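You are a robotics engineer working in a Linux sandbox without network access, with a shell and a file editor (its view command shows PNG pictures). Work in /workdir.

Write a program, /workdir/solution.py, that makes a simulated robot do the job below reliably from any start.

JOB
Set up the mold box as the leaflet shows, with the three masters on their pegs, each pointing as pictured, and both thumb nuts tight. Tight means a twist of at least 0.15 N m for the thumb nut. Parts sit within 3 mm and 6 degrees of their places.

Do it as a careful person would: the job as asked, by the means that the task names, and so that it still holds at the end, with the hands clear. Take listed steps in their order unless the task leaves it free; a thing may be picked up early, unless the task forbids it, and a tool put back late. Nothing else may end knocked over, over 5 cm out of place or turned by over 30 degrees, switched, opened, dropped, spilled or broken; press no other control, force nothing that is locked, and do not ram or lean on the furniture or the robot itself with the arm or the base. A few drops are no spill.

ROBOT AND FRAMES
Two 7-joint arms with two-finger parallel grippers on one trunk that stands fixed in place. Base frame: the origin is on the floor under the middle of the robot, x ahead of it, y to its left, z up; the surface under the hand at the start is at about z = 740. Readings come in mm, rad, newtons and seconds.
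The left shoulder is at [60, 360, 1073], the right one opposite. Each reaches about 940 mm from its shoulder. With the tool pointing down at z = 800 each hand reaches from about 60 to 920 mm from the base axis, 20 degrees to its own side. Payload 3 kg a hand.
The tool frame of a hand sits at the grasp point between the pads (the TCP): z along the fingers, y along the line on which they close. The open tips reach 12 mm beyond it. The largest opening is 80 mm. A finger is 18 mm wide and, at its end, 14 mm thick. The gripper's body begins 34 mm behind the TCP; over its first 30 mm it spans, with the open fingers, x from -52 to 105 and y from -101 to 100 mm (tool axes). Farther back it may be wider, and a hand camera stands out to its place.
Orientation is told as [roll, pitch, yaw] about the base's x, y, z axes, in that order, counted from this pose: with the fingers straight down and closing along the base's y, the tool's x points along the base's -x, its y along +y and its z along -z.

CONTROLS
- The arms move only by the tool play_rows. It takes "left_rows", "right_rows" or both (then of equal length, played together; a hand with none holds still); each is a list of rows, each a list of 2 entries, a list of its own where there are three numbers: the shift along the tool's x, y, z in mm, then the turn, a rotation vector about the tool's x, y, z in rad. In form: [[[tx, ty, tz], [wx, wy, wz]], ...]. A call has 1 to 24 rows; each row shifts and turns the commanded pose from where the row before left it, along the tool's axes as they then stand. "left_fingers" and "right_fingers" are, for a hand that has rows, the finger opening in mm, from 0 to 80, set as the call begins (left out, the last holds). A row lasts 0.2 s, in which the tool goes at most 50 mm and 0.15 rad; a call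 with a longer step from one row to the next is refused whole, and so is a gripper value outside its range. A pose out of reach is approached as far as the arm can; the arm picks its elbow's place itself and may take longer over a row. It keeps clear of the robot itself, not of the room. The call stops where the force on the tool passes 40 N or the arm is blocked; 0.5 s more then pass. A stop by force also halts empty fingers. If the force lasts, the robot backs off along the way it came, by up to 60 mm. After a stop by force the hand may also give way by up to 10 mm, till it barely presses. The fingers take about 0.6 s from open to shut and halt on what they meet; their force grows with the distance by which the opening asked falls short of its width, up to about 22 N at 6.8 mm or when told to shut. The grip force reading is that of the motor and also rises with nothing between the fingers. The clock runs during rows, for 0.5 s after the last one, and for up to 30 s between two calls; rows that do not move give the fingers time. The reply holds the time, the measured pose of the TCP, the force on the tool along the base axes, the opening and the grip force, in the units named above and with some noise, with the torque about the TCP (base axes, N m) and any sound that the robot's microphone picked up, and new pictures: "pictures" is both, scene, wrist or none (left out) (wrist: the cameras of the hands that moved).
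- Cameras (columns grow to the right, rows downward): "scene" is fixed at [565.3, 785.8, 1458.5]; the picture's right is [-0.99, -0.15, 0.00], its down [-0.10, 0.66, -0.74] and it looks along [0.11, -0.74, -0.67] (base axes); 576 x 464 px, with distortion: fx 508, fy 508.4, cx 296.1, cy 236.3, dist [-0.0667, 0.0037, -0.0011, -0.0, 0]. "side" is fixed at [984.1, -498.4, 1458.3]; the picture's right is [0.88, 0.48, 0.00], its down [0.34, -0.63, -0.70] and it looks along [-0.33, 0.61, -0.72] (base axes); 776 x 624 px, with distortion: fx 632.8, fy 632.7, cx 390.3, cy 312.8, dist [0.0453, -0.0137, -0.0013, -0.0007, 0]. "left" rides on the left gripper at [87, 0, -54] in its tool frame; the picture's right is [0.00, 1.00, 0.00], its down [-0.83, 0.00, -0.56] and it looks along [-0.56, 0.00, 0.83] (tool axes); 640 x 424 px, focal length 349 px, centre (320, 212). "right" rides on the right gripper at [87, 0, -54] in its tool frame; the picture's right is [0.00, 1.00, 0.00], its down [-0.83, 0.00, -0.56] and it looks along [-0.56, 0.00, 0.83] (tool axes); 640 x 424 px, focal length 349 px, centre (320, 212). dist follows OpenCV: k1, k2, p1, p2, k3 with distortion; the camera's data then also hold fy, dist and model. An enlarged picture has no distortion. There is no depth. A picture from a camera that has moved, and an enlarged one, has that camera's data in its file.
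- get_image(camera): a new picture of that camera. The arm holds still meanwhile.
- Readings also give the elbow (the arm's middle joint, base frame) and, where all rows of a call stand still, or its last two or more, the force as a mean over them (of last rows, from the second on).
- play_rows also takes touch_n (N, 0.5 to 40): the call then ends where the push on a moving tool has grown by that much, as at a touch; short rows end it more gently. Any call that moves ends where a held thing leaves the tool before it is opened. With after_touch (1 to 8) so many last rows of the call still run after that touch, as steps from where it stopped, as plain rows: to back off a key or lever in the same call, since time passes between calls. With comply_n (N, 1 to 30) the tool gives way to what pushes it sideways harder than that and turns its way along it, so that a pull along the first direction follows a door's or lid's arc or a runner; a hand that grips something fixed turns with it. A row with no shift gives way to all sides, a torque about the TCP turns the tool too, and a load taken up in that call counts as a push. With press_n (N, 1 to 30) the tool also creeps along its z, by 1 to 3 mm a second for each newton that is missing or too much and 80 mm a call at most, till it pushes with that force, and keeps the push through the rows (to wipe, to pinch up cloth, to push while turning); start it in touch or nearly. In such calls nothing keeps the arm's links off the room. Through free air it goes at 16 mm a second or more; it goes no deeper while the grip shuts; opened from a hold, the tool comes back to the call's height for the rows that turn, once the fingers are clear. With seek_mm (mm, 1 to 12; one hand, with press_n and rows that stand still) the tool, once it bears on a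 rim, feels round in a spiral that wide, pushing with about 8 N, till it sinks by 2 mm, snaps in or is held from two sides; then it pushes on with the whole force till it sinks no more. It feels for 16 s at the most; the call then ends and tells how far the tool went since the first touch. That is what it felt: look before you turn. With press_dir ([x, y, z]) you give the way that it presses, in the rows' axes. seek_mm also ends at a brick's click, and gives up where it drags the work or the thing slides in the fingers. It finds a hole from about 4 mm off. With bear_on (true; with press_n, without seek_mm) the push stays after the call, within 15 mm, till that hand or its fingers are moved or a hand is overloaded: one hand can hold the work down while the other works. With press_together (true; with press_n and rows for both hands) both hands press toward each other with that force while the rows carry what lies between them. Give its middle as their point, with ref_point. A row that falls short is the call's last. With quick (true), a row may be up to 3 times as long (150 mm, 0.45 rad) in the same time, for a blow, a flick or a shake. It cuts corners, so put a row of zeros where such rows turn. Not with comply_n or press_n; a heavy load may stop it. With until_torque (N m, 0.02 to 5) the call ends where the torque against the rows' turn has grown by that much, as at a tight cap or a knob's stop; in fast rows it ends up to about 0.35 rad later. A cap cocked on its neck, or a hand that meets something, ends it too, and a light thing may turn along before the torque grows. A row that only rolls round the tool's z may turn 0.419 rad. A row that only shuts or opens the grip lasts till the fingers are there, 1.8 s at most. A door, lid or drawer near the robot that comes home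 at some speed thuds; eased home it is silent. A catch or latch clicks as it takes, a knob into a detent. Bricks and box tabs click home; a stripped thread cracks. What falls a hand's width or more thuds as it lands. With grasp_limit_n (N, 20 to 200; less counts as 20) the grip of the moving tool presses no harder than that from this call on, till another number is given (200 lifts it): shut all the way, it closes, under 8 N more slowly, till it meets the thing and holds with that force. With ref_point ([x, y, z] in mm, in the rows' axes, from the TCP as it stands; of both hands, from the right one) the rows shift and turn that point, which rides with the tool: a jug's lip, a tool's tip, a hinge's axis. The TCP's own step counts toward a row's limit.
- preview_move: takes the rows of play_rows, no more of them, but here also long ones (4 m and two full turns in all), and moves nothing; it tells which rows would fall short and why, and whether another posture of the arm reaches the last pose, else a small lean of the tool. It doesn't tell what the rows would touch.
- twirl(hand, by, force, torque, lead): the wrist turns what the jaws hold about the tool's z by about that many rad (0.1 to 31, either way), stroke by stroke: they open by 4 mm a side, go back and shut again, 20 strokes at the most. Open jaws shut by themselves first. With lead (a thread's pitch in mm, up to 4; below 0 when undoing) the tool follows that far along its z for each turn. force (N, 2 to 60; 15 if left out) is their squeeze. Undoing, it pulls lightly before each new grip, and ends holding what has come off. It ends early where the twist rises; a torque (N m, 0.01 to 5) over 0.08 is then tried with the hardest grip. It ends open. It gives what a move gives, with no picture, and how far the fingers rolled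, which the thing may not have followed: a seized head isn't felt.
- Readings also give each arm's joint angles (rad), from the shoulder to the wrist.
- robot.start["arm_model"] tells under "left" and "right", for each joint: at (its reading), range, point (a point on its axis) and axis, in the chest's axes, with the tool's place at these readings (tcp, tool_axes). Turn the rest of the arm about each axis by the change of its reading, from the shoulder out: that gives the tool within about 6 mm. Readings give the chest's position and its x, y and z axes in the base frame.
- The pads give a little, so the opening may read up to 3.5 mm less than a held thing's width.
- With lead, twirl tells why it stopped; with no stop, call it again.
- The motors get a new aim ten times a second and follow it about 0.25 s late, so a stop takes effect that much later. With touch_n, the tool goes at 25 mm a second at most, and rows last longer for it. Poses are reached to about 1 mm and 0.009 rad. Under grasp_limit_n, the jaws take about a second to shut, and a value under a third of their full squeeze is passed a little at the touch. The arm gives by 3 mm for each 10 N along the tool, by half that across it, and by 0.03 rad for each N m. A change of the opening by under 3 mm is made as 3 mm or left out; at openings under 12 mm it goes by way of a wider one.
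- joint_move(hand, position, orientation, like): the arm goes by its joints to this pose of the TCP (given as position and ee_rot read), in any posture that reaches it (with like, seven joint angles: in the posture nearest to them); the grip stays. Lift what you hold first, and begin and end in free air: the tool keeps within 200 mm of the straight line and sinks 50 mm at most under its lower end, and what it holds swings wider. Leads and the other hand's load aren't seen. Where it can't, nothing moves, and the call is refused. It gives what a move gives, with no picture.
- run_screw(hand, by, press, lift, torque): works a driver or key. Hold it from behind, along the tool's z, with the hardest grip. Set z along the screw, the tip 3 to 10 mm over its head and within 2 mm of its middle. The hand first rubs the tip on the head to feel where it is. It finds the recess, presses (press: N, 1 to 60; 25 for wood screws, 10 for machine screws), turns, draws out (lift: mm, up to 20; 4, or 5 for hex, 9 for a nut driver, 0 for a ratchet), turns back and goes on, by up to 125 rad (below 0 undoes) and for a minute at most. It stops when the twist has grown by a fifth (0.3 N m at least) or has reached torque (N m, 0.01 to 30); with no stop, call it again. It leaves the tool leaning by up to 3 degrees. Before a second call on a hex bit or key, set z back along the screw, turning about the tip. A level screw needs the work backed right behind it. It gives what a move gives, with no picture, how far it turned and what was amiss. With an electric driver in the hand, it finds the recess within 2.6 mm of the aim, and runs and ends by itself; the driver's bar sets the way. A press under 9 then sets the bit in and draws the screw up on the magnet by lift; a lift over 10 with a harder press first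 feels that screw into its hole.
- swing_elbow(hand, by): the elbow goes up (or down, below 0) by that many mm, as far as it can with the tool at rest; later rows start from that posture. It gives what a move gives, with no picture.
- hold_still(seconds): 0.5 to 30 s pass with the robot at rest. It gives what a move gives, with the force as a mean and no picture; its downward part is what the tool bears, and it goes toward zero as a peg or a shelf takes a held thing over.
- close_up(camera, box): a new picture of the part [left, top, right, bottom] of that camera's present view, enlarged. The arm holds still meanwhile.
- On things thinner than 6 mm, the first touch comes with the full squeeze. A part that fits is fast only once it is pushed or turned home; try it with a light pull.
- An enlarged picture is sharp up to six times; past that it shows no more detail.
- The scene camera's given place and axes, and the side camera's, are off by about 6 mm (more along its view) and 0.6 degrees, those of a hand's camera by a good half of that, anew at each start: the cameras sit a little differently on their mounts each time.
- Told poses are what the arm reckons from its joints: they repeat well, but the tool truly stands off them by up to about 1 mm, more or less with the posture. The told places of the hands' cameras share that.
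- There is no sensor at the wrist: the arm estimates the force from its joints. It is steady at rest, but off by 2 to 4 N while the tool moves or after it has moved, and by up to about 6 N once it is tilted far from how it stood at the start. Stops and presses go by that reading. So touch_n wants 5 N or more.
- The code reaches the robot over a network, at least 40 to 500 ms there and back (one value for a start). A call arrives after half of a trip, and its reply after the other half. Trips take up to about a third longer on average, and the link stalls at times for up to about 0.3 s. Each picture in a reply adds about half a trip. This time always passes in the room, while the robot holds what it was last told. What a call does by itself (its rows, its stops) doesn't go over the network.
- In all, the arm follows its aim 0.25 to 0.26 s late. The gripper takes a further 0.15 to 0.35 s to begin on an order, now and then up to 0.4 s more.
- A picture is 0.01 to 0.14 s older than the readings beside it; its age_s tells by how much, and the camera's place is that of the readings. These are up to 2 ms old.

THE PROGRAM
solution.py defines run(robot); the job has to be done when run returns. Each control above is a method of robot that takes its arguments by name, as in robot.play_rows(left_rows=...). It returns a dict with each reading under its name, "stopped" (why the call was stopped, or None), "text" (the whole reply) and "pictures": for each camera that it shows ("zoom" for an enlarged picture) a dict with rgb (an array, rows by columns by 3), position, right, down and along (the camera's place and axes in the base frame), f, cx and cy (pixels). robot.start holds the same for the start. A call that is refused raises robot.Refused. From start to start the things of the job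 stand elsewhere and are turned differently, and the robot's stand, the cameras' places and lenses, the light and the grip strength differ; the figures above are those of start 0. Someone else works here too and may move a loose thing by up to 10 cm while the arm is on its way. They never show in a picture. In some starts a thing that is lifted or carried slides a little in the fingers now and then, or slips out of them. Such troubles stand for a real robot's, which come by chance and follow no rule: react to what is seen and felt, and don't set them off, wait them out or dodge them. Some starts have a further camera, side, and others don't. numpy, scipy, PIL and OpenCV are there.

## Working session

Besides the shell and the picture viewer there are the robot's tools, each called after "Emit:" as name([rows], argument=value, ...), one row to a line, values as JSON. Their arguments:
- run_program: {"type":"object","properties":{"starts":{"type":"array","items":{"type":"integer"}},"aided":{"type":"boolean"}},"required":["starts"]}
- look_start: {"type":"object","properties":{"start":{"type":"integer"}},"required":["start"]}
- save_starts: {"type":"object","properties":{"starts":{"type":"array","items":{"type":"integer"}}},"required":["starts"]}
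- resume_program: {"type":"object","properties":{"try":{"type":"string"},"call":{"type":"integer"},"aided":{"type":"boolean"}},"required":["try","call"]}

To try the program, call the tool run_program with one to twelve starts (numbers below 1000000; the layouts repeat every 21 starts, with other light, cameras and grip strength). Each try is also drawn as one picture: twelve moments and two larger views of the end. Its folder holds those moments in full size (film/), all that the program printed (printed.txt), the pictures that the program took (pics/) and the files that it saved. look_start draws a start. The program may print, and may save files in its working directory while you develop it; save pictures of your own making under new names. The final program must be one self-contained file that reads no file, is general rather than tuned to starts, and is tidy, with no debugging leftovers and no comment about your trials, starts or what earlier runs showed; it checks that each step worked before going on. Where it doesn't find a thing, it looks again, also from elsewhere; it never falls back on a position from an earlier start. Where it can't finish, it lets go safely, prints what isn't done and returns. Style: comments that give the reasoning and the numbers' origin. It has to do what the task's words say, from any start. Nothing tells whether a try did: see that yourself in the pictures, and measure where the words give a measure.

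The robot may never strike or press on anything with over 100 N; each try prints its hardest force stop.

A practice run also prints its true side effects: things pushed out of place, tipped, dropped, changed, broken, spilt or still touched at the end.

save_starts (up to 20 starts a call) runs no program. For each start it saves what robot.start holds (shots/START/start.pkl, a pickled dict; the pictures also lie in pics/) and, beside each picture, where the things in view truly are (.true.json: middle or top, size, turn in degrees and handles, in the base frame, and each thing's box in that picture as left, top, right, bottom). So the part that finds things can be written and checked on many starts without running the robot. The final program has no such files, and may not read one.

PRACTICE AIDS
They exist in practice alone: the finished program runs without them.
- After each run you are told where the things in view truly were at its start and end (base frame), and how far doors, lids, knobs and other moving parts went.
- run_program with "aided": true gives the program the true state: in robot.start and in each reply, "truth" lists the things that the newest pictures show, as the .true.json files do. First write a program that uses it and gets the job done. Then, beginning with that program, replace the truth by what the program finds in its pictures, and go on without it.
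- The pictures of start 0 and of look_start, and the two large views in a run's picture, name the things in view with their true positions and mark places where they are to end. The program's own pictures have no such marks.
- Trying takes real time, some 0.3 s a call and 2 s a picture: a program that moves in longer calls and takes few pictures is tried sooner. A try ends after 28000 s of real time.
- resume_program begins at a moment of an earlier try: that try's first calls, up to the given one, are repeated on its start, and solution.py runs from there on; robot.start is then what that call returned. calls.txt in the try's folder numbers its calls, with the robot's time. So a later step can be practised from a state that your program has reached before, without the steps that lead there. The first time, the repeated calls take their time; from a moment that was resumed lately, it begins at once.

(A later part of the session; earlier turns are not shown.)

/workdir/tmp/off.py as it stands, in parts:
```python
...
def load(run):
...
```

```bash
cd /workdir && awk '/^\[(6[2-9][0-9]|[7-9][0-9][0-9]|10[0-9][0-9])\]/' runs/008_start5/log.txt | cut -c1-260 | head -75
```

```text
[621]   base 94 0.98/273 (0.4 0.0 0.0 | 0.2 0.1 -0.1) true-est [1.1, -0.1, -0.4] dyaw -0 tilt 0
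[621]   confirm clamp bar 94 0.78 0.82/124 (0.4 0.7 1.3 | -0.0 -0.5 0.4) true-est [1.6, 1.5, 0.7] dyaw 1 tilt 0
[621] STEP thumb nut (-75.0 0.0 49.5 | 0.0 0.0 180.0)
[621]  grasp thumb nut left cost 0.0 grip (0.0 0.0 15.5 | 0.0 0.0 15.0) open 45
[635]   locate thumb nut [95, 96] 0.91 0.68/128 (685.4 206.7 740.8 | 0.0 -0.0 -38.8) true-est [-0.4, -0.7, -0.8] dyaw -100 tilt 0
[640]   at grasp (0.5 0.4 0.1 | 0.1 -0.1 -0.0)
[642]   load 97 0.77 0.85/41 (0.5 0.2 0.7 | 0.2 -0.2 1.8) w 22.5 true-est [0.3, -0.2, -1.3] dyaw -101 tilt 0
[651]   load 98 1.00 0.86/41 (-0.1 -0.0 -0.0 | -0.2 0.3 -0.0) w 22.5 true-est [-0.1, 0.2, -0.6] dyaw -101 tilt 1
[651]   base 98 0.83/247 (2.2 1.6 0.8 | -0.1 -0.1 -0.0) true-est [0.3, 2.4, -1.2] dyaw -0 tilt 0
[652]   load 99 0.98 0.86/41 (-0.1 -0.0 0.0 | 0.0 0.2 0.0) w 22.5 true-est [-1.2, -0.3, -1.0] dyaw -100 tilt 0
[652]   base 99 0.82/253 (-0.0 0.4 0.8 | 0.1 -0.2 -0.0) true-est [-0.0, 2.4, -2.0] dyaw -0 tilt 0
[654]   hover (-0.5 1.0 -0.4 | 0.1 -0.1 0.2)
[655]    < left stopped in row 2 (left hand): the force on the tool changed by as much as was asked; the commanded pose now lies on the row's line, as far along as the tool got
[655]   down (-0.2 0.6 13.4 | 0.1 -0.1 0.1) [ 1.7 -1.   1.3]
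[657] TROUBLE the thumb nut doesn't go in
[662]   load 100 1.00 0.82/41 (-0.1 -0.1 0.2 | -0.1 0.1 0.0) w 22.5 true-est [-0.0, -0.2, -1.4] dyaw -101 tilt 0
[662]   base 100 0.88/242 (-2.9 -0.6 -0.4 | -0.3 0.2 -0.0) true-est [-0.5, -0.4, -1.5] dyaw -0 tilt 0
[664]   load 101 1.00 0.81/41 (-0.1 0.0 0.1 | -0.1 -0.1 0.1) w 22.5 true-est [0.9, 0.2, -2.1] dyaw -101 tilt 0
[664]   base 101 0.92/219 (0.3 -0.2 -0.0 | 0.1 0.0 -0.0) true-est [-0.2, -0.2, -1.5] dyaw -0 tilt 0
[665]   hover (0.2 -0.4 -0.5 | -0.1 -0.1 -0.1)
[667]    < left stopped in row 2 (left hand): the force on the tool changed by as much as was asked; the commanded pose now lies on the row's line, as far along as the tool got
[667]   down (-0.1 -0.1 6.8 | -0.1 -0.1 -0.1) [ 2.   0.1 -0.8]
[729]   twirl (787.0 217.5 821.8 | -170.0 57.2 -1.3) 36.0 [-0.16 -0.19  0.  ] fingers rolled: 19.373 | strokes: 7
[793]   twirl (787.1 213.9 818.8 | -152.9 -94.2 -1.1) 56.7 [-0.08 -0.01 -0.03] fingers rolled: 10.629 | strokes: 6 | stopped: the twist at the wrist rose to the torque asked for
[798]   base 102 0.88/221 (5.0 1.9 -0.2 | -0.0 0.0 0.8) true-est [-0.3, 0.2, -1.3] dyaw 0 tilt 0
[798]   confirm thumb nut 102 0.90 0.84/64 (-0.3 -0.1 1.1 | -1.1 0.4 0.0) true-est [0.2, 0.4, 0.6] dyaw -73 tilt 0
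[798] STEP thumb nut (75.0 0.0 49.5 | 0.0 0.0 0.0)
[798]  grasp thumb nut left cost 0.0 grip (0.0 0.0 15.5 | -0.0 -0.0 -90.0) open 45
[805]   locate thumb nut [103, 104] 0.94 0.76/128 (619.7 -51.4 740.3 | -0.0 -0.0 -5.1) true-est [0.3, -0.6, -0.3] dyaw 99 tilt 0
[811]   at grasp (-0.1 0.4 0.3 | 0.1 0.0 -0.1)
[813]   load 105 0.96 0.80/46 (-0.0 -0.3 0.7 | 0.1 0.4 -1.7) w 23.7 true-est [-0.6, -0.8, -1.2] dyaw 101 tilt 0
[820]   load 106 0.99 0.84/46 (0.0 0.1 0.1 | 0.0 -0.2 -0.0) w 23.7 true-est [0.7, 0.2, -1.0] dyaw 101 tilt 0
[820]   base 106 0.94/291 (-0.3 -0.5 0.2 | -0.2 0.1 0.0) true-est [0.0, -0.2, -1.5] dyaw -0 tilt 0
[821]   load 107 1.00 0.85/46 (0.0 0.1 0.1 | -0.0 0.0 -0.0) w 23.7 true-est [0.5, 0.3, -1.4] dyaw 102 tilt 0
[821]   base 107 0.95/262 (0.2 -0.0 0.0 | 0.1 -0.0 0.0) true-est [0.1, -0.0, -1.6] dyaw -0 tilt 0
[823]   hover (0.5 -1.1 0.9 | -0.1 0.1 0.3)
[825]    < left stopped in row 3 (left hand): the force on the tool changed by as much as was asked; the commanded pose now lies on the row's line, as far along as the tool got
[825]   down (0.0 0.3 6.7 | -0.1 0.1 -0.2) [ 1.4 -0.4  0.9]
[890]   twirl (736.1 71.6 821.5 | -156.3 87.4 -0.1) 37.8 [0.33 0.   0.  ] fingers rolled: 19.548 | strokes: 7
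[966]   twirl (735.1 72.3 819.3 | -84.9 -158.5 -1.1) 0.0 [ 0.03 -0.06 -0.14] fingers rolled: 12.444 | strokes: 6 | stopped: the grip shut on nothing
[971]   base 108 0.45/61 (2.3 5.9 -4.1 | 0.2 -0.1 -2.3) true-est [-3.6, -10.0, 2.6] dyaw 9 tilt 0
[971] TROUBLE the base is not where it was
[980]   base again (-33.3 7.6 -1.1 | 0.2 0.0 -73.7)
[980]   base 109 0.34/329 (0.7 -0.0 -0.2 | -0.0 -0.0 1.0) true-est [-16.2, -43.2, -0.3] dyaw 80 tilt 0
[980] TROUBLE the base is not where it was
[991]   base again (5.1 125.0 -0.0 | -0.0 -0.0 -17.4)
[991]   base 112 0.41/396 (-0.3 -0.3 -0.1 | 0.0 -0.1 0.2) true-est [-6.2, 81.2, -0.4] dyaw 98 tilt 0
[991] TROUBLE the base is not where it was
[1003]   base again (-349.4 -13.1 0.0 | -0.0 0.0 83.7)
[1003]   base 115 0.83/6 (-5.3 3.6 0.1 | -0.0 -0.0 -0.1) true-est [-344.1, 186.0, -0.6] dyaw 15 tilt 0
[1003] TROUBLE the base is not where it was
[1011]   base again (5.0 20.4 0.0 | 0.0 0.0 -6.7)
[1011]   base 118 0.97/25 (7.3 4.8 0.7 | 0.0 -0.1 -6.0) true-est [-354.5, 211.4, -1.2] dyaw 27 tilt 0
[1011]   base 119 0.36/49 (-2.1 2.4 -0.3 | -0.0 0.0 -0.1) true-est [-357.7, 211.3, -0.9] dyaw 27 tilt 0
[1011] TROUBLE the base is not where it was
[1018]   base again (-11.2 -9.4 -0.7 | -0.0 0.1 3.5)
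[1018]   base 121 0.00/0 (-0.2 0.0 0.0 | -0.0 -0.0 0.1) true-est [-354.4, 196.6, -0.5] dyaw 24 tilt 0
[1018] TROUBLE the base is not where it was
[1026]   base again (5.0 -1.3 0.0 | -0.0 0.0 1.9)
[1026]   base 124 0.92/26 (7.7 8.9 1.2 | 0.0 -0.1 -6.0) true-est [-353.5, 211.4, -1.7] dyaw 28 tilt 0
[1026]   base 125 0.35/48 (-2.2 3.2 -0.6 | 0.0 0.1 -0.4) true-est [-357.3, 211.7, -1.2] dyaw 28 tilt 0
[1026] TROUBLE the base is not where it was
[1026] GAVE UP the base is not where it was
[1026] SCORE BAD 11 [('thumb nut', [-0.3, 0.5, 1.5], 0.0, 0), ('thumb nut', [0.7, 0.3, 1.5], 0.0, 0)]
```

```bash
cd /workdir && for r in 2 12 13 18; do echo == $r; grep -E "twirl|confirm thumb|confirm clamp|STEP thumb" -A0 runs/008_start$r/log.txt | cut -c1-250; grep -B1 "confirm thumb" runs/008_start$r/log.txt | grep base | cut -c1-200; done
```

```text
== 2
[423]   confirm clamp bar 69 0.65 0.75/124 (-0.4 0.5 0.2 | -0.3 0.0 -0.2) true-est [0.8, -0.0, 0.5] dyaw -1 tilt 0
--
[504]   confirm clamp bar 78 0.82 0.83/138 (-0.6 -0.7 0.2 | 0.1 0.3 0.1) true-est [0.8, -0.1, 0.1] dyaw -180 tilt 0
[504] STEP thumb nut (-75.0 0.0 49.5 | 0.0 0.0 180.0)
--
[590]   twirl (753.3 128.5 824.0 | 163.7 -74.6 -0.1) 38.4 [0.17 0.09 0.09] fingers rolled: 16.755 | strokes: 6
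[653]   twirl (753.4 127.8 821.7 | -163.3 74.6 -0.3) 37.8 [0.17 0.04 0.12] fingers rolled: 15.708 | strokes: 6
[698]   twirl (752.6 128.3 820.5 | -179.9 3.5 -0.9) 36.6 [0.29 0.11 0.16] fingers rolled: 5.672 | strokes: 5 | stopped: the twist at the wrist rose to the torque asked for
--
[702]   confirm thumb nut 84 0.87 0.84/64 (0.4 -0.2 0.8 | -0.4 -0.1 -0.6) true-est [0.0, -1.4, 0.7] dyaw 7 tilt 0
[702] STEP thumb nut (75.0 0.0 49.5 | 0.0 0.0 0.0)
--
[792]   twirl (718.9 274.3 823.5 | 169.2 -60.8 0.0) 37.8 [ 0.27 -0.15  0.14] fingers rolled: 16.93 | strokes: 6
[855]   twirl (718.6 275.0 820.9 | 169.1 -60.9 0.2) 35.6 [0.26 0.08 0.32] fingers rolled: 15.708 | strokes: 6
[899]   twirl (718.2 275.3 820.5 | 120.0 133.6 -0.5) 35.6 [ 0.27 -0.07  0.41] fingers rolled: 4.66 | strokes: 5 | stopped: the twist at the wrist rose to the torque asked for
--
[903]   confirm thumb nut 90 0.94 0.81/64 (0.4 -0.3 0.5 | 0.5 0.6 -0.4) true-est [-0.1, 0.3, 0.2] dyaw -15 tilt 0
[702]   base 84 1.00/186 (0.4 0.5 -0.2 | 0.1 -0.0 -0.6) true-est [-0.1, -1.5, -0.3] dyaw 0 tilt 0
[903]   base 90 0.99/286 (-0.1 0.7 -0.2 | 0.1 -0.1 0.3) true-est [-0.4, 0.3, -0.7] dyaw -0 tilt 0
== 12
[373]   confirm clamp bar 65 0.76 0.81/138 (0.3 -0.8 0.7 | 0.5 -0.2 0.0) true-est [-0.8, 0.1, 0.6] dyaw 0 tilt 0
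--
[402]   confirm clamp bar 71 0.96 0.81/138 (0.9 -0.2 0.4 | 0.6 0.3 -0.2) true-est [0.4, 0.9, 0.5] dyaw -1 tilt 0
[402] STEP thumb nut (75.0 0.0 49.5 | 0.0 0.0 0.0)
--
[524]   twirl (741.8 136.3 824.5 | 167.9 -64.8 -0.4) 37.8 [ 0.1  -0.01 -0.12] stops so far: 1, the hardest at 40 N | fingers rolled: 19.722 | strokes: 7
[583]   twirl (742.1 136.2 822.0 | -160.6 79.7 0.3) 35.9 [ 0.    0.1  -0.28] stops so far: 1, the hardest at 40 N | fingers rolled: 15.882 | strokes: 6
[608]   twirl (741.9 135.9 821.2 | -179.6 3.7 -0.4) 36.3 [ 0.26 -0.05 -0.1 ] stops so far: 1, the hardest at 40 N | fingers rolled: 2.705 | strokes: 3 | stopped: the twist at the wrist rose to the torque asked for
--
[612]   confirm thumb nut 80 0.87 0.82/64 (0.4 -0.1 0.8 | -0.6 -0.1 -0.8) true-est [-0.8, -0.2, 0.1] dyaw -116 tilt 0
[612] STEP thumb nut (-75.0 0.0 49.5 | 0.0 0.0 180.0)
--
[797]   twirl (727.7 285.1 825.4 | 176.6 34.2 1.5) 37.8 [-0.01 -0.08 -0.12] stops so far: 1, the hardest at 40 N | fingers rolled: 16.232 | strokes: 6
[858]   twirl (726.7 286.3 822.6 | 169.4 -58.9 0.8) 35.9 [ 0.21 -0.13 -0.05] stops so far: 1, the hardest at 40 N | fingers rolled: 16.755 | strokes: 6
[902]   twirl (727.0 285.3 821.0 | 167.6 64.2 -0.8) 35.5 [ 0.24  0.09 -0.12] stops so far: 1, the hardest at 40 N | fingers rolled: 5.69 | strokes: 5 | stopped: the twist at the wrist rose to the torque asked for
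--
[906]   confirm thumb nut 101 0.90 0.85/64 (0.1 0.1 1.0 | 0.4 0.3 0.6) true-est [-1.2, 0.5, 0.5] dyaw -122 tilt 0
[612]   base 80 0.96/244 (0.0 1.0 -0.3 | 0.3 0.0 -0.2) true-est [-0.7, 0.1, -0.9] dyaw -0 tilt 0
[906]   base 101 0.91/273 (-0.7 -0.0 0.1 | 0.1 -0.1 0.2) true-est [-0.6, 0.1, -0.4] dyaw 0 tilt 0
== 13
[525]   confirm clamp bar 81 0.81 0.77/138 (0.5 0.3 0.6 | -0.2 -0.2 -0.9) true-est [-0.5, 0.1, 0.8] dyaw -1 tilt 0
--
[566]   confirm clamp bar 87 0.89 0.84/132 (-0.4 0.2 0.4 | 0.2 0.0 1.2) true-est [0.9, 1.0, 0.7] dyaw -178 tilt 0
[566] STEP thumb nut (-75.0 0.0 49.5 | 0.0 0.0 180.0)
--
[664]   twirl (774.1 29.5 824.7 | -164.4 72.7 0.3) 35.8 [-0.02  0.03  0.14] fingers rolled: 17.453 | strokes: 7
[724]   twirl (774.0 29.5 822.0 | -163.6 73.3 -0.3) 35.8 [-0.08 -0.16  0.1 ] fingers rolled: 15.708 | strokes: 6
[767]   twirl (773.9 29.3 821.9 | 155.3 90.9 0.8) 35.8 [ 0.07 -0.2   0.08] fingers rolled: 5.236 | strokes: 5 | stopped: the twist at the wrist rose to the torque asked for
--
[772]   confirm thumb nut 95 0.88 0.79/64 (-0.3 0.2 0.6 | 0.3 0.1 -0.2) true-est [-0.2, 0.6, 0.3] dyaw -105 tilt 0
[772] STEP thumb nut (75.0 0.0 49.5 | 0.0 0.0 0.0)
--
[864]   twirl (626.3 43.0 826.5 | -74.9 -163.5 0.4) 37.5 [-0.08 -0.02  0.  ] fingers rolled: 5.376 | strokes: 8
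[928]   twirl (624.6 44.1 825.3 | -58.2 -170.0 0.1) 38.1 [ 0.02 -0.23  0.06] fingers rolled: 4.59 | strokes: 9
[991]   twirl (625.9 43.4 823.6 | -74.6 -162.8 -0.5) 37.8 [-0.09 -0.15 -0.02] fingers rolled: 6.423 | strokes: 8
[1052]   twirl (623.5 43.4 822.6 | -64.0 -166.9 -1.0) 35.8 [-0.02  0.04  0.06] fingers rolled: 5.515 | strokes: 9
[1114]   twirl (623.3 42.8 822.0 | -63.9 -166.9 -1.2) 36.4 [ 0.06 -0.02 -0.04] fingers rolled: 6.597 | strokes: 9
[1179]   twirl (623.5 42.6 821.0 | -63.9 -165.8 -1.7) 38.1 [-0.09  0.05  0.09] fingers rolled: 6.615 | strokes: 9
[1252]   twirl (624.5 40.2 819.7 | -76.1 -159.3 -2.4) 24.1 [ 0.25 -0.25  0.08] fingers rolled: 5.934 | strokes: 9 | stopped: the arm has no room for the strokes
--
[1256]   confirm thumb nut 101 0.93 0.73/64 (0.4 -0.2 0.7 | 0.3 -0.2 -0.3) true-est [-1.2, 1.6, 0.3] dyaw 10 tilt 0
[772]   base 95 0.97/182 (-0.1 1.4 0.6 | 0.0 -0.1 -0.1) true-est [-0.5, 1.0, -0.8] dyaw -0 tilt 0
[1256]   base 101 0.99/259 (1.3 1.4 0.2 | 0.0 0.0 0.9) true-est [-0.8, 1.7, -0.6] dyaw 0 tilt 0
== 18
[429]   confirm clamp bar 76 0.80 0.73/138 (0.5 -0.7 0.6 | -0.1 0.3 0.4) true-est [1.0, 0.5, 0.8] dyaw 1 tilt 0
--
[461]   confirm clamp bar 82 0.90 0.77/138 (-1.0 0.1 0.5 | -0.1 -0.3 0.4) true-est [0.7, -0.2, 0.8] dyaw 1 tilt 0
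[461] STEP thumb nut (-75.0 0.0 49.5 | 0.0 0.0 180.0)
--
[550]   twirl (745.2 -72.2 823.5 | -128.8 -124.9 0.6) 38.4 [ 0.12  0.13 -0.2 ] fingers rolled: 17.628 | strokes: 7
[612]   twirl (745.8 -72.2 821.3 | -129.8 -124.5 -0.0) 38.4 [ 0.15  0.43 -0.09] fingers rolled: 15.708 | strokes: 6
[648]   twirl (745.0 -72.4 820.9 | -7.4 179.6 0.5) 38.1 [-0.13  0.13 -0.07] fingers rolled: 5.498 | strokes: 4 | stopped: the twist at the wrist rose to the torque asked for
--
[652]   confirm thumb nut 88 0.93 0.77/64 (0.7 -0.2 0.8 | 0.2 -0.1 0.4) true-est [0.1, 0.3, -0.2] dyaw -76 tilt 0
[652] STEP thumb nut (75.0 0.0 49.5 | 0.0 0.0 0.0)
--
[737]   twirl (698.2 70.0 825.8 | 115.6 137.9 -1.1) 35.8 [ 0.36  0.31 -0.15] fingers rolled: 18.675 | strokes: 7
[797]   twirl (697.8 70.2 823.2 | -103.1 -146.7 0.3) 35.8 [ 0.01  0.32 -0.11] fingers rolled: 15.533 | strokes: 6
[831]   twirl (697.6 70.6 822.3 | 134.2 -119.8 -0.4) 35.8 [ 0.13  0.22 -0.08] fingers rolled: 3.211 | strokes: 4 | stopped: the twist at the wrist rose to the torque asked for
--
[834]   confirm thumb nut 94 0.94 0.88/64 (0.3 0.0 1.0 | 0.4 -0.1 0.4) true-est [0.3, 0.2, 1.1] dyaw 13 tilt 0
[652]   base 88 0.92/182 (-1.0 0.5 0.8 | 0.1 -0.2 0.0) true-est [0.9, 1.1, -1.4] dyaw -0 tilt 0
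[834]   base 94 0.96/112 (0.2 0.5 -0.3 | 0.0 -0.0 0.1) true-est [-0.5, 0.4, 0.0] dyaw -0 tilt 0
```

```bash
cd /workdir && python tmp/show.py 008_start5 f94 f99 f102 f108; cat runs/008_start5/printed.txt | tail -5; grep -n twirl runs/008_start5/calls.txt | cut -c1-300
```

```text
Trying again: the base is not where it was
Trying again: the base is not where it was
Trying again: the base is not where it was
Trying again: the base is not where it was
Not done: the base is not where it was
368:368 729.3 s twirl
369:369 793.2 s twirl
391:391 889.6 s twirl
392:392 966.3 s twirl
```

View /workdir/tmp/m1.png

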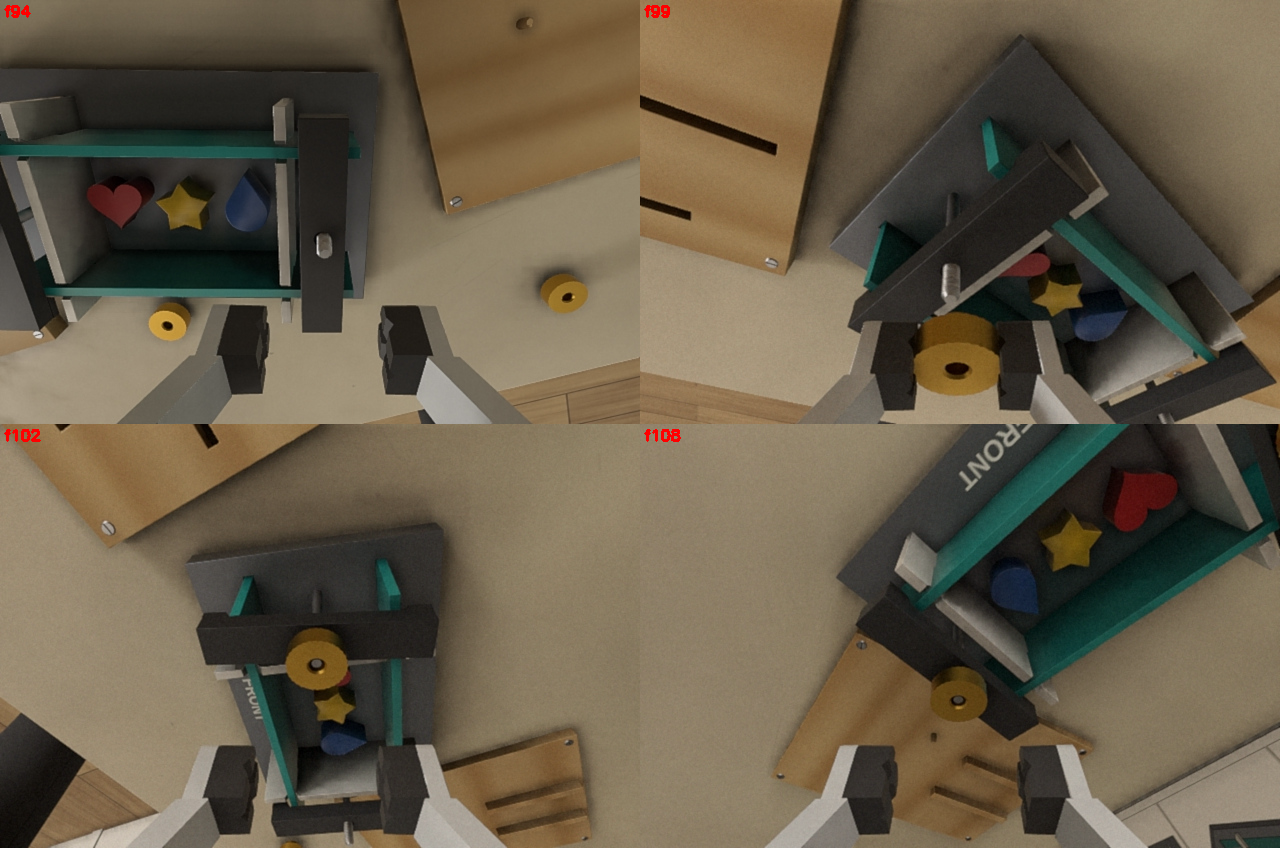

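```bash
cd /workdir && grep -n -B3 twirl runs/008_start2/calls.txt | head -8; grep -B8 -m1 twirl runs/008_start2/log.txt | cut -c1-200; python - <<'E'
import pickle
s=pickle.load(open('/workdir/shots/0/start.pkl','rb'))
for h in ('left','right'): print(s['arm_model'][h]['range'], s['arm_model'][h]['axis'][6])
print([k for k in s])
E
mkdir -p tmp/exp; cat > tmp/exp/nut1.py <<'E'
import numpy as np
def run(robot):
    H='left'; r=robot.start
    def P(rows,f=None,**o):
        k={H+'_rows':rows}
        if f is not None: k[H+'_fingers']=f
        return robot.play_rows(**k,**o)
    S=[[0,0,0],[0,0,0]]
    def roll(a,step,**o):
        n=max(1,int(np.ceil(abs(a)/step))); return P([[[0,0,0],[0,0,a/n]]]*n,**o)
    def L(t,r):
        with open('log.txt','a') as fh: print('%.1f'%r['clock'],t,r[H+'_position'],r[H+'_joint angles'][6],r[H+'_gripper_width'],r[H+'_force'],r[H+'_wrist_torque'],r['stopped'],file=fh)
    r=P([S]*3); L('start',r); q0=r[H+'_joint angles'][6]
    r=roll(0.3,0.1); L('roll',r); sg=np.sign(r[H+'_joint angles'][6]-q0)
    total=0.3; z0=r[H+'_position'][2]
    for k in range(12):
        r=P([S]*3,36); L('open',r)
        q=sg*r[H+'_joint angles'][6]
        r=roll(-2.3-q,0.41); 
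        dz=r[H+'_position'][2]-max(822,z0-1.3*(k+1))
        r=P([[[0,0,dz],[0,0,0]]]); L('back',r)
        r=P([S]*4,0); L('shut',r)
        if total<31:
            r=roll(4.6,0.41,until_torque=0.3); total+=sg*r[H+'_joint angles'][6]+2.3; L('turn %.2f'%total,r)
        else:
            for j in range(30):
                r=P([[[0,0,0],[0,0,0.075]]]*2+[S]*2); total+=0.15; L('  step %.2f'%total,r)
                if abs(r[H+'_wrist_torque'][2])>0.5: break
            else: continue
            r=P([S]*4); L('hold',r)
            r=P([S]*4,36); L('open',r)
            r=P([S]*4); L('hold',r)
            break
    P([[[0,0,-20],[0,0,0]]]*3)
E
cp tmp/exp/nut1.py solution.py
```

```text
306-306 524.9 s get_image
307-307 525.9 s play_rows
308-308 527.4 s play_rows
309:309 590.0 s twirl
310:310 653.3 s twirl
311:311 698.5 s twirl
--
330-330 725.4 s get_image
[517]   load 81 1.00 0.88/44 (0.0 0.3 0.2 | 0.1 -0.1 2.2) w 24.2 true-est [-0.8, -1.0, -0.9] dyaw 45 tilt 0
[524]   load 82 1.00 0.88/44 (0.0 -0.0 0.0 | -0.1 0.0 0.0) w 24.2 true-est [-0.7, -1.2, -0.9] dyaw 45 tilt 0
[524]   base 82 0.99/258 (0.2 0.1 -0.4 | 0.1 -0.0 0.1) true-est [0.3, -1.3, -0.4] dyaw 0 tilt 0
[525]   load 83 1.00 0.85/44 (0.0 0.0 0.0 | 0.1 -0.0 0.0) w 24.2 true-est [-0.2, -1.0, -1.0] dyaw 45 tilt 0
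[525]   base 83 0.99/249 (-0.1 0.1 0.1 | 0.0 0.0 -0.0) true-est [0.3, -1.2, -0.5] dyaw 0 tilt 0
[526]   hover (0.1 -0.3 0.2 | -0.2 0.1 0.1)
[527]    < left stopped in row 2 (left hand): the force on the tool changed by as much as was asked; the commanded pose now lies on the row's line, as far along as the tool got
[527]   down (0.4 -0.2 6.7 | -0.2 0.0 -0.0) [-0.9 -1.6  0.9]
[590]   twirl (753.3 128.5 824.0 | 163.7 -74.6 -0.1) 38.4 [0.17 0.09 0.09] fingers rolled: 16.755 | strokes: 6
[[-2.86234, 2.86234], [-1.72788, 1.72788], [-2.86234, 2.86234], [0.10472, 3.03687], [-2.86234, 2.86234], [-0.57596, 3.12414], [-3.64774, 2.07694]] [0.0003, -0.0006, 1.0]
[[-2.86234, 2.86234], [-1.72788, 1.72788], [-2.86234, 2.86234], [0.10472, 3.03687], [-2.86234, 2.86234], [-0.57596, 3.12414], [-3.64774, 2.07694]] [0.0008, -0.0002, -1.0]
['stopped', 'text', 'clock', 'left_position', 'left_ee_rot', 'left_force', 'left_wrist_torque', 'left_gripper_width', 'left_grip_force', 'left_joint angles', 'left_elbow', 'right_position', 'right_ee_rot', 'right_force', 'right_wrist_torque', 'right_gripper_width', 'right_grip_force', 'right_joint angles', 'right_elbow', 'chest position', 'chest axes', 'pictures', 'arm_model']
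```

```bash
cd /workdir && sed -i 's/roll(-2.3-q/roll(-1.6-q/; s/\[6\]+2.3/[6]+1.6/' tmp/exp/nut1.py && cp tmp/exp/nut1.py solution.py
```

```text
(no output)
```

Emit:
resume_program(try="008_start2", call=308, aided=true)

```text
start 2: the program ran to its end; ended at 733 s after 122 calls; force stops 0; side effects: none; picture: runs/009_start2/film.png
truly, at the start (base frame, mm): mold base middle [742.0, 201.0, 779.0], turned 104.0 degrees; heart master middle [889.0, -55.0, 748.0], turned -6.0 degrees; star master middle [563.0, 251.0, 748.0], turned 146.0 degrees; drop master middle [590.0, 94.0, 748.0], turned 50.0 degrees; short wall middle [674.0, 440.0, 769.0], turned -90.0 degrees; long wall middle [728.0, 440.0, 769.0], turned -90.0 degrees; clamp bar middle [714.0, -144.0, 747.0], turned -14.0 degrees; short wall middle [782.0, 440.0, 769.0], turned -90.0 degrees; long wall middle [836.0, 440.0, 769.0], turned -90.0 degrees; clamp bar middle [900.0, 195.0, 747.0], turned 90.0 degrees; thumb nut middle [528.0, -14.0, 747.0], turned -54.0 degrees; thumb nut middle [724.0, -28.0, 755.0], turned -163.0 degrees
truly, at the end (base frame, mm): mold base middle [736.0, 202.0, 779.0], turned 103.0 degrees; heart master middle [743.0, 170.0, 764.0], turned 103.0 degrees; star master middle [735.0, 202.0, 764.0], turned 103.0 degrees; drop master middle [726.0, 235.0, 764.0], turned 103.0 degrees; short wall middle [749.0, 148.0, 772.0], turned -167.0 degrees; long wall middle [771.0, 210.0, 772.0], turned -77.0 degrees; clamp bar middle [753.0, 129.0, 799.0], turned -167.0 degrees; short wall middle [723.0, 257.0, 772.0], turned 13.0 degrees; long wall middle [701.0, 194.0, 772.0], turned -77.0 degrees; clamp bar middle [719.0, 276.0, 799.0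], turned 13.0 degrees; thumb nut middle [753.0, 129.0, 813.0], turned -91.0 degrees; thumb nut middle [724.0, -28.0, 755.0], turned -163.0 degrees; leaflet middle [1053.0, 197.0, 873.0], turned -82.0 degrees
```

```bash
cd /workdir && ls runs | tail -3; cut -c1-210 runs/009_start2/log.txt
```

```text
008_start2
008_start5
009_start2
528.6 start [753.5, 128.9, 827.5] -2.243 24.2 [-0.9, -2.9, 0.5] [-0.01, 0.0, 0.4] None
529.9 roll [753.5, 129.0, 827.5] -2.538 24.2 [-0.2, -4.9, -0.8] [0.23, 0.13, 0.28] None
531.3 open [753.7, 129.8, 827.6] -2.538 36.0 [-0.3, -0.1, 0.4] [0.09, 0.06, 0.13] None
535.1 back [753.9, 129.0, 826.4] 1.316 36.0 [0.2, 0.3, -1.1] [-0.12, -0.06, 0.27] None
536.9 shut [754.0, 128.9, 826.5] 1.316 23.6 [0.5, 0.0, -0.9] [-0.08, -0.08, 0.3] None
539.9 turn 4.87 [753.0, 128.9, 825.9] -2.972 23.6 [-1.1, -5.2, -0.9] [0.15, 0.01, 0.15] None
541.5 open [753.2, 129.8, 825.8] -2.965 36.6 [-1.0, -0.4, -1.3] [0.07, -0.11, 0.17] None
545.3 back [753.0, 129.5, 824.7] 1.281 36.6 [0.0, 0.4, -0.9] [0.12, -0.04, 0.04] None
547.1 shut [753.2, 129.3, 825.0] 1.281 23.9 [0.3, -0.4, -0.3] [0.04, -0.13, 0.1] None
551.0 turn 9.48 [752.4, 129.3, 824.4] -3.005 23.9 [-3.7, -3.4, 0.0] [0.23, 0.18, 0.13] None
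553.0 open [752.4, 129.2, 824.3] -3.009 36.0 [0.0, -1.3, -0.3] [0.22, 0.11, 0.14] None
557.2 back [753.8, 129.2, 823.6] 1.3 36.0 [0.3, -0.5, -0.2] [0.08, 0.17, 0.16] None
559.0 shut [753.7, 129.2, 823.6] 1.3 24.2 [0.0, -0.2, 0.0] [0.12, 0.2, 0.18] None
562.0 turn 14.08 [752.9, 129.6, 822.7] -3.005 24.2 [-4.4, -1.1, -1.0] [0.23, -0.07, 0.09] None
563.6 open [753.7, 129.5, 823.8] -3.0 36.3 [-1.1, -1.1, -0.7] [0.01, -0.04, 0.0] None
567.4 back [753.9, 129.4, 822.8] 1.297 36.3 [0.0, -1.0, -0.9] [0.29, 0.11, 0.13] None
569.2 shut [753.8, 129.5, 822.9] 1.297 23.9 [-0.7, -0.5, -0.8] [0.33, 0.14, 0.12] None
574.2 turn 18.67 [753.1, 129.4, 822.0] -2.99 23.9 [0.3, -0.6, -0.3] [0.25, 0.16, 0.13] None
576.3 open [753.3, 129.2, 822.1] -2.991 35.6 [0.2, 0.2, -0.3] [0.17, 0.16, 0.12] None
580.1 back [753.9, 129.5, 821.7] 1.29 35.6 [0.2, -0.2, -0.7] [0.13, 0.02, 0.13] None
582.0 shut [754.0, 129.5, 821.7] 1.29 22.6 [0.3, -0.3, -0.6] [0.13, 0.06, 0.15] None
585.0 turn 23.27 [752.6, 129.5, 820.7] -2.998 22.6 [-3.3, -1.1, -0.2] [0.12, 0.08, 0.23] None
586.4 open [753.9, 129.6, 822.2] -3.0 35.6 [-1.9, -0.7, -0.3] [0.02, -0.01, 0.2] None
590.2 back [753.8, 129.7, 822.0] 1.288 35.6 [-1.1, -1.2, -0.7] [0.03, 0.1, 0.12] None
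592.0 shut [753.8, 129.8, 821.9] 1.288 22.6 [-1.3, -0.8, -0.7] [0.09, 0.12, 0.13] None
595.0 turn 27.87 [752.3, 129.6, 820.9] -2.998 22.6 [-3.9, -1.9, -0.3] [0.22, 0.04, 0.09] None
596.8 open [752.3, 129.6, 820.9] -3.005 35.6 [-0.2, -1.4, -0.2] [0.27, 0.17, -0.04] None
600.6 back [753.6, 129.5, 821.6] 1.306 35.6 [0.0, -0.7, -0.2] [0.21, 0.07, 0.23] None
602.6 shut [753.6, 129.6, 822.7] 1.306 22.6 [-0.1, -0.7, -0.2] [0.28, 0.12, 0.09] None
606.8 turn 32.47 [752.4, 129.7, 821.9] -2.997 22.6 [-4.2, -1.1, -0.3] [0.06, 0.22, 0.13] None
608.9 open [752.4, 129.7, 821.9] -2.998 36.6 [-0.2, -1.1, -0.6] [0.05, 0.15, 0.22] None
612.8 back [753.6, 129.7, 822.5] 1.3 36.6 [0.0, -0.4, -0.9] [0.26, 0.12, 0.24] None
614.5 shut [753.5, 129.7, 822.5] 1.3 22.6 [0.9, -2.0, -0.8] [0.35, 0.1, 0.2] None
616.1   step 32.62 [753.6, 129.6, 822.5] 1.162 22.6 [-0.5, -0.4, -1.4] [-0.01, 0.05, -0.06] None
617.5   step 32.77 [753.7, 129.5, 822.5] 1.025 22.6 [0.7, -0.1, -2.3] [0.09, 0.31, 0.01] None
619.0   step 32.91 [753.7, 129.4, 822.4] 0.888 22.6 [-0.1, -1.0, -1.0] [0.02, 0.22, 0.15] None
620.3   step 33.06 [753.7, 129.3, 822.4] 0.752 22.6 [-0.6, -1.7, -0.4] [0.22, 0.16, 0.19] None
621.9   step 33.21 [753.8, 129.2, 822.4] 0.613 22.6 [0.5, -1.2, -0.2] [0.04, 0.19, -0.13] None
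623.3   step 33.36 [753.8, 129.1, 822.2] 0.469 22.6 [-0.5, -2.8, 0.2] [0.11, 0.4, -0.04] None
624.8   step 33.51 [753.8, 129.0, 822.1] 0.335 22.6 [-1.1, -4.0, -0.3] [0.15, 0.1, 0.18] None
626.3   step 33.66 [753.7, 128.9, 822.1] 0.209 22.6 [-0.7, -4.5, -0.9] [0.16, 0.22, 0.17] None
627.7   step 33.81 [753.7, 128.8, 822.1] 0.068 22.6 [-0.6, -3.8, -1.8] [0.07, 0.08, 0.15] None
629.1   step 33.96 [753.6, 128.7, 822.0] -0.072 22.6 [0.3, -5.2, -0.2] [0.34, 0.18, 0.12] None
630.5   step 34.11 [753.6, 128.7, 822.0] -0.208 22.6 [0.2, -4.3, -0.5] [-0.06, 0.31, 0.22] None
631.9   step 34.26 [753.5, 128.6, 822.0] -0.354 22.6 [0.4, -4.1, -0.9] [0.36, 0.41, 0.23] None
633.3   step 34.41 [753.2, 128.6, 822.1] -0.494 22.6 [-0.6, -3.9, -0.5] [0.04, 0.03, 0.17] None
634.7   step 34.56 [753.1, 128.6, 822.0] -0.637 22.6 [-0.5, -4.1, -1.6] [0.14, 0.01, 0.17] None
636.1   step 34.71 [753.0, 128.6, 822.0] -0.77 22.6 [0.3, -5.6, -0.5] [0.33, 0.28, 0.16] None
637.6   step 34.86 [752.9, 128.6, 822.0] -0.909 22.6 [-1.2, -3.6, -1.1] [0.3, 0.22, 0.04] None
639.0   step 35.01 [752.8, 128.6, 821.9] -1.047 22.6 [-4.4, -3.4, -0.5] [0.2, 0.24, -0.01] None
640.4   step 35.16 [752.7, 128.6, 821.9] -1.187 22.6 [-4.1, -3.4, -0.3] [0.28, 0.17, 0.13] None
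641.8   step 35.31 [752.7, 128.6, 821.7] -1.33 22.6 [-5.2, -2.1, -0.1] [0.24, 0.1, -0.02] None
643.2   step 35.46 [752.6, 128.7, 821.6] -1.47 22.6 [-4.1, -3.8, -1.2] [0.34, 0.25, 0.04] None
644.6   step 35.61 [752.5, 128.8, 821.6] -1.616 22.6 [-5.7, -2.2, 0.2] [0.29, 0.02, 0.11] None
646.0   step 35.76 [752.5, 128.9, 821.6] -1.759 22.6 [-5.0, -2.7, -0.7] [0.14, 0.2, 0.24] None
647.4   step 35.91 [752.4, 129.0, 821.5] -1.901 22.6 [-3.6, -2.9, 0.4] [0.09, 0.2, 0.3] None
648.8   step 36.06 [752.4, 129.1, 821.5] -2.044 22.6 [-4.8, -4.2, -0.9] [0.28, -0.07, 0.16] None
650.2   step 36.21 [752.4, 129.3, 821.5] -2.18 22.6 [-4.0, -2.6, -1.1] [0.19, 0.09, 0.22] None
651.6   step 36.36 [752.4, 129.4, 821.4] -2.32 22.6 [-4.7, -3.1, -0.3] [0.29, 0.04, 0.02] None
653.0   step 36.51 [752.4, 129.5, 821.4] -2.468 22.6 [-5.0, -3.3, -0.1] [0.23, 0.07, 0.02] None
654.4   step 36.66 [752.4, 129.6, 821.4] -2.608 22.6 [-5.1, -3.8, 0.5] [0.39, -0.09, 0.28] None
655.9   step 36.81 [752.5, 129.7, 821.3] -2.758 22.6 [-3.6, -0.9, -0.1] [0.01, 0.17, 0.04] None
657.2   step 36.96 [752.5, 129.7, 821.3] -2.899 22.6 [-4.4, -1.3, 1.0] [0.24, -0.02, 0.2] None
659.3 open [752.5, 129.8, 821.3] -2.897 36.6 [-0.5, -0.5, 0.1] [0.3, -0.05, 0.12] None
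662.9 back [753.4, 129.5, 822.1] 1.295 36.6 [-0.3, -1.4, -1.3] [0.12, 0.04, 0.18] None
664.7 shut [753.3, 129.6, 822.0] 1.295 23.6 [-2.3, -0.2, 0.1] [0.14, 0.09, 0.18] None
666.1   step 37.11 [753.3, 129.6, 822.0] 1.159 23.6 [1.3, -1.1, -0.4] [0.17, 0.08, -0.05] None
667.5   step 37.26 [753.4, 129.5, 822.0] 1.018 23.6 [-2.2, 0.5, 0.2] [0.16, 0.13, 0.14] None
668.9   step 37.41 [753.4, 129.5, 821.9] 0.883 23.6 [0.5, -0.8, -0.2] [0.33, 0.25, 0.0] None
670.3   step 37.56 [753.4, 129.4, 821.9] 0.742 23.6 [-1.0, -0.5, 0.3] [-0.08, 0.07, 0.14] None
671.8   step 37.71 [753.4, 129.4, 821.9] 0.609 23.6 [1.2, -1.4, -0.1] [0.33, -0.06, 0.28] None
673.1   step 37.86 [753.4, 129.3, 821.9] 0.469 23.6 [0.0, -1.4, -1.9] [0.43, 0.13, 0.12] None
674.6   step 38.01 [753.4, 129.3, 821.8] 0.332 23.6 [0.4, -2.8, 0.2] [-0.17, 0.23, 0.26] None
676.0   step 38.16 [753.6, 129.2, 821.9] 0.19 23.9 [-1.4, -3.1, -0.3] [0.07, 0.01, 0.34] None
677.4   step 38.31 [753.6, 129.1, 821.9] 0.051 24.2 [-0.9, -4.0, -1.1] [0.43, 0.17, 0.32] None
678.8   step 38.46 [753.3, 129.2, 822.0] -0.094 23.6 [-0.9, -1.7, -0.4] [-0.06, 0.16, 0.27] None
680.2   step 38.61 [753.2, 129.2, 822.0] -0.237 22.6 [0.1, -3.6, -1.6] [0.22, 0.0, -0.08] None
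681.6   step 38.76 [753.0, 129.5, 821.9] -0.368 22.6 [-3.1, -2.0, -0.5] [0.13, -0.07, 0.36] None
683.0   step 38.91 [753.1, 129.4, 822.0] -0.494 22.6 [-0.4, -4.0, -0.9] [-0.03, -0.11, 0.41] None
684.4   step 39.06 [753.0, 129.5, 821.9] -0.632 23.6 [-3.7, -1.4, 0.8] [0.08, 0.21, 0.33] None
685.9   step 39.21 [753.0, 129.9, 821.8] -0.771 23.9 [-4.2, -1.7, 0.7] [0.16, 0.07, 0.37] None
687.4   step 39.36 [753.2, 129.2, 821.6] -0.922 23.9 [-1.7, -2.9, -1.8] [-0.05, 0.06, 0.12] None
688.8   step 39.51 [753.0, 129.7, 821.7] -1.061 23.2 [-5.2, -1.7, -0.4] [0.13, -0.02, 0.19] None
690.2   step 39.66 [753.4, 130.4, 821.8] -1.203 22.6 [-5.0, 0.0, 0.7] [-0.05, -0.01, 0.35] None
691.6   step 39.81 [753.3, 129.8, 821.7] -1.34 23.2 [0.0, -1.8, -0.4] [0.2, 0.18, 0.37] None
693.0   step 39.96 [753.6, 130.2, 821.7] -1.485 23.9 [0.0, 1.0, -0.5] [-0.15, -0.06, 0.31] None
694.4   step 40.11 [753.1, 129.2, 821.6] -1.63 24.2 [-3.7, -0.6, -0.7] [0.1, 0.22, -0.03] None
695.8   step 40.26 [753.4, 129.6, 821.6] -1.766 23.6 [0.1, -0.1, -0.3] [0.08, 0.15, 0.08] None
697.2   step 40.41 [753.2, 129.4, 821.7] -1.913 22.6 [-0.4, -1.4, -1.2] [0.23, 0.2, -0.07] None
698.6   step 40.56 [753.5, 129.6, 821.6] -2.04 22.6 [0.1, -1.0, -0.3] [0.23, 0.23, 0.37] None
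700.0   step 40.71 [753.4, 129.5, 821.6] -2.19 23.6 [0.1, -0.8, -1.2] [0.36, 0.06, 0.31] None
701.4   step 40.86 [753.4, 129.4, 821.6] -2.337 23.9 [-1.1, -1.5, -0.9] [0.02, 0.04, 0.29] None
702.8   step 41.01 [753.3, 129.3, 821.7] -2.485 23.9 [0.8, -1.9, -1.0] [0.13, 0.33, -0.08] None
704.2   step 41.16 [753.3, 129.2, 821.7] -2.63 23.2 [0.4, -1.1, -1.7] [0.29, 0.23, -0.08] None
705.6   step 41.31 [753.3, 129.2, 821.7] -2.772 22.6 [-1.2, -1.8, -1.7] [-0.05, 0.29, 0.11] None
707.0   step 41.46 [753.5, 129.1, 821.8] -2.909 23.2 [-1.0, -3.0, 0.4] [-0.06, 0.2, 0.15] None
708.6 open [753.7, 130.0, 821.8] -2.92 36.3 [-0.6, -0.8, -0.5] [0.16, 0.13, 0.02] None
712.5 back [753.7, 129.8, 821.9] 1.295 36.3 [-0.5, -1.4, -0.2] [0.09, -0.05, 0.14] None
714.2 shut [753.6, 129.9, 821.8] 1.295 23.9 [-1.2, -1.0, 0.0] [0.04, -0.14, 0.14] None
715.7   step 41.61 [753.6, 129.8, 821.8] 1.155 23.9 [0.1, -1.6, -0.5] [0.08, 0.2, 0.02] None
717.1   step 41.76 [753.8, 129.7, 821.8] 1.016 23.2 [0.7, -0.7, -0.3] [-0.02, -0.1, 0.06] None
718.5   step 41.91 [753.9, 129.6, 821.8] 0.899 22.6 [0.1, -1.3, -0.7] [0.1, 0.03, 0.22] None
719.9   step 42.06 [753.7, 129.4, 821.9] 0.766 23.2 [2.2, -2.8, -1.3] [0.11, 0.05, 0.44] None
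721.3   step 42.21 [753.6, 129.3, 821.9] 0.623 23.9 [0.5, -1.1, -0.5] [0.05, 0.29, 0.25] None
722.7   step 42.36 [753.8, 129.2, 821.8] 0.48 24.2 [0.0, -3.7, 0.0] [0.3, 0.05, 0.46] None
724.1   step 42.51 [753.8, 129.1, 821.9] 0.342 23.6 [-0.4, -1.1, -0.8] [0.17, 0.14, -0.03] None
725.5   step 42.66 [753.4, 129.1, 821.9] 0.197 22.6 [-2.0, -2.9, -1.1] [0.13, -0.08, -0.06] None
726.9   step 42.81 [753.3, 129.1, 822.0] 0.07 22.9 [-1.6, -4.9, -0.5] [0.15, -0.04, 0.64] None
728.3 hold [753.3, 129.1, 821.9] 0.068 22.9 [-1.4, -4.8, -0.5] [0.05, 0.12, 0.6] None
730.1 open [753.3, 129.6, 821.6] 0.059 35.6 [-0.6, -0.9, -0.7] [0.15, -0.07, 0.15] None
731.5 hold [753.3, 129.6, 821.6] 0.059 35.6 [-0.5, -0.9, -0.8] [0.16, -0.06, 0.16] None
```

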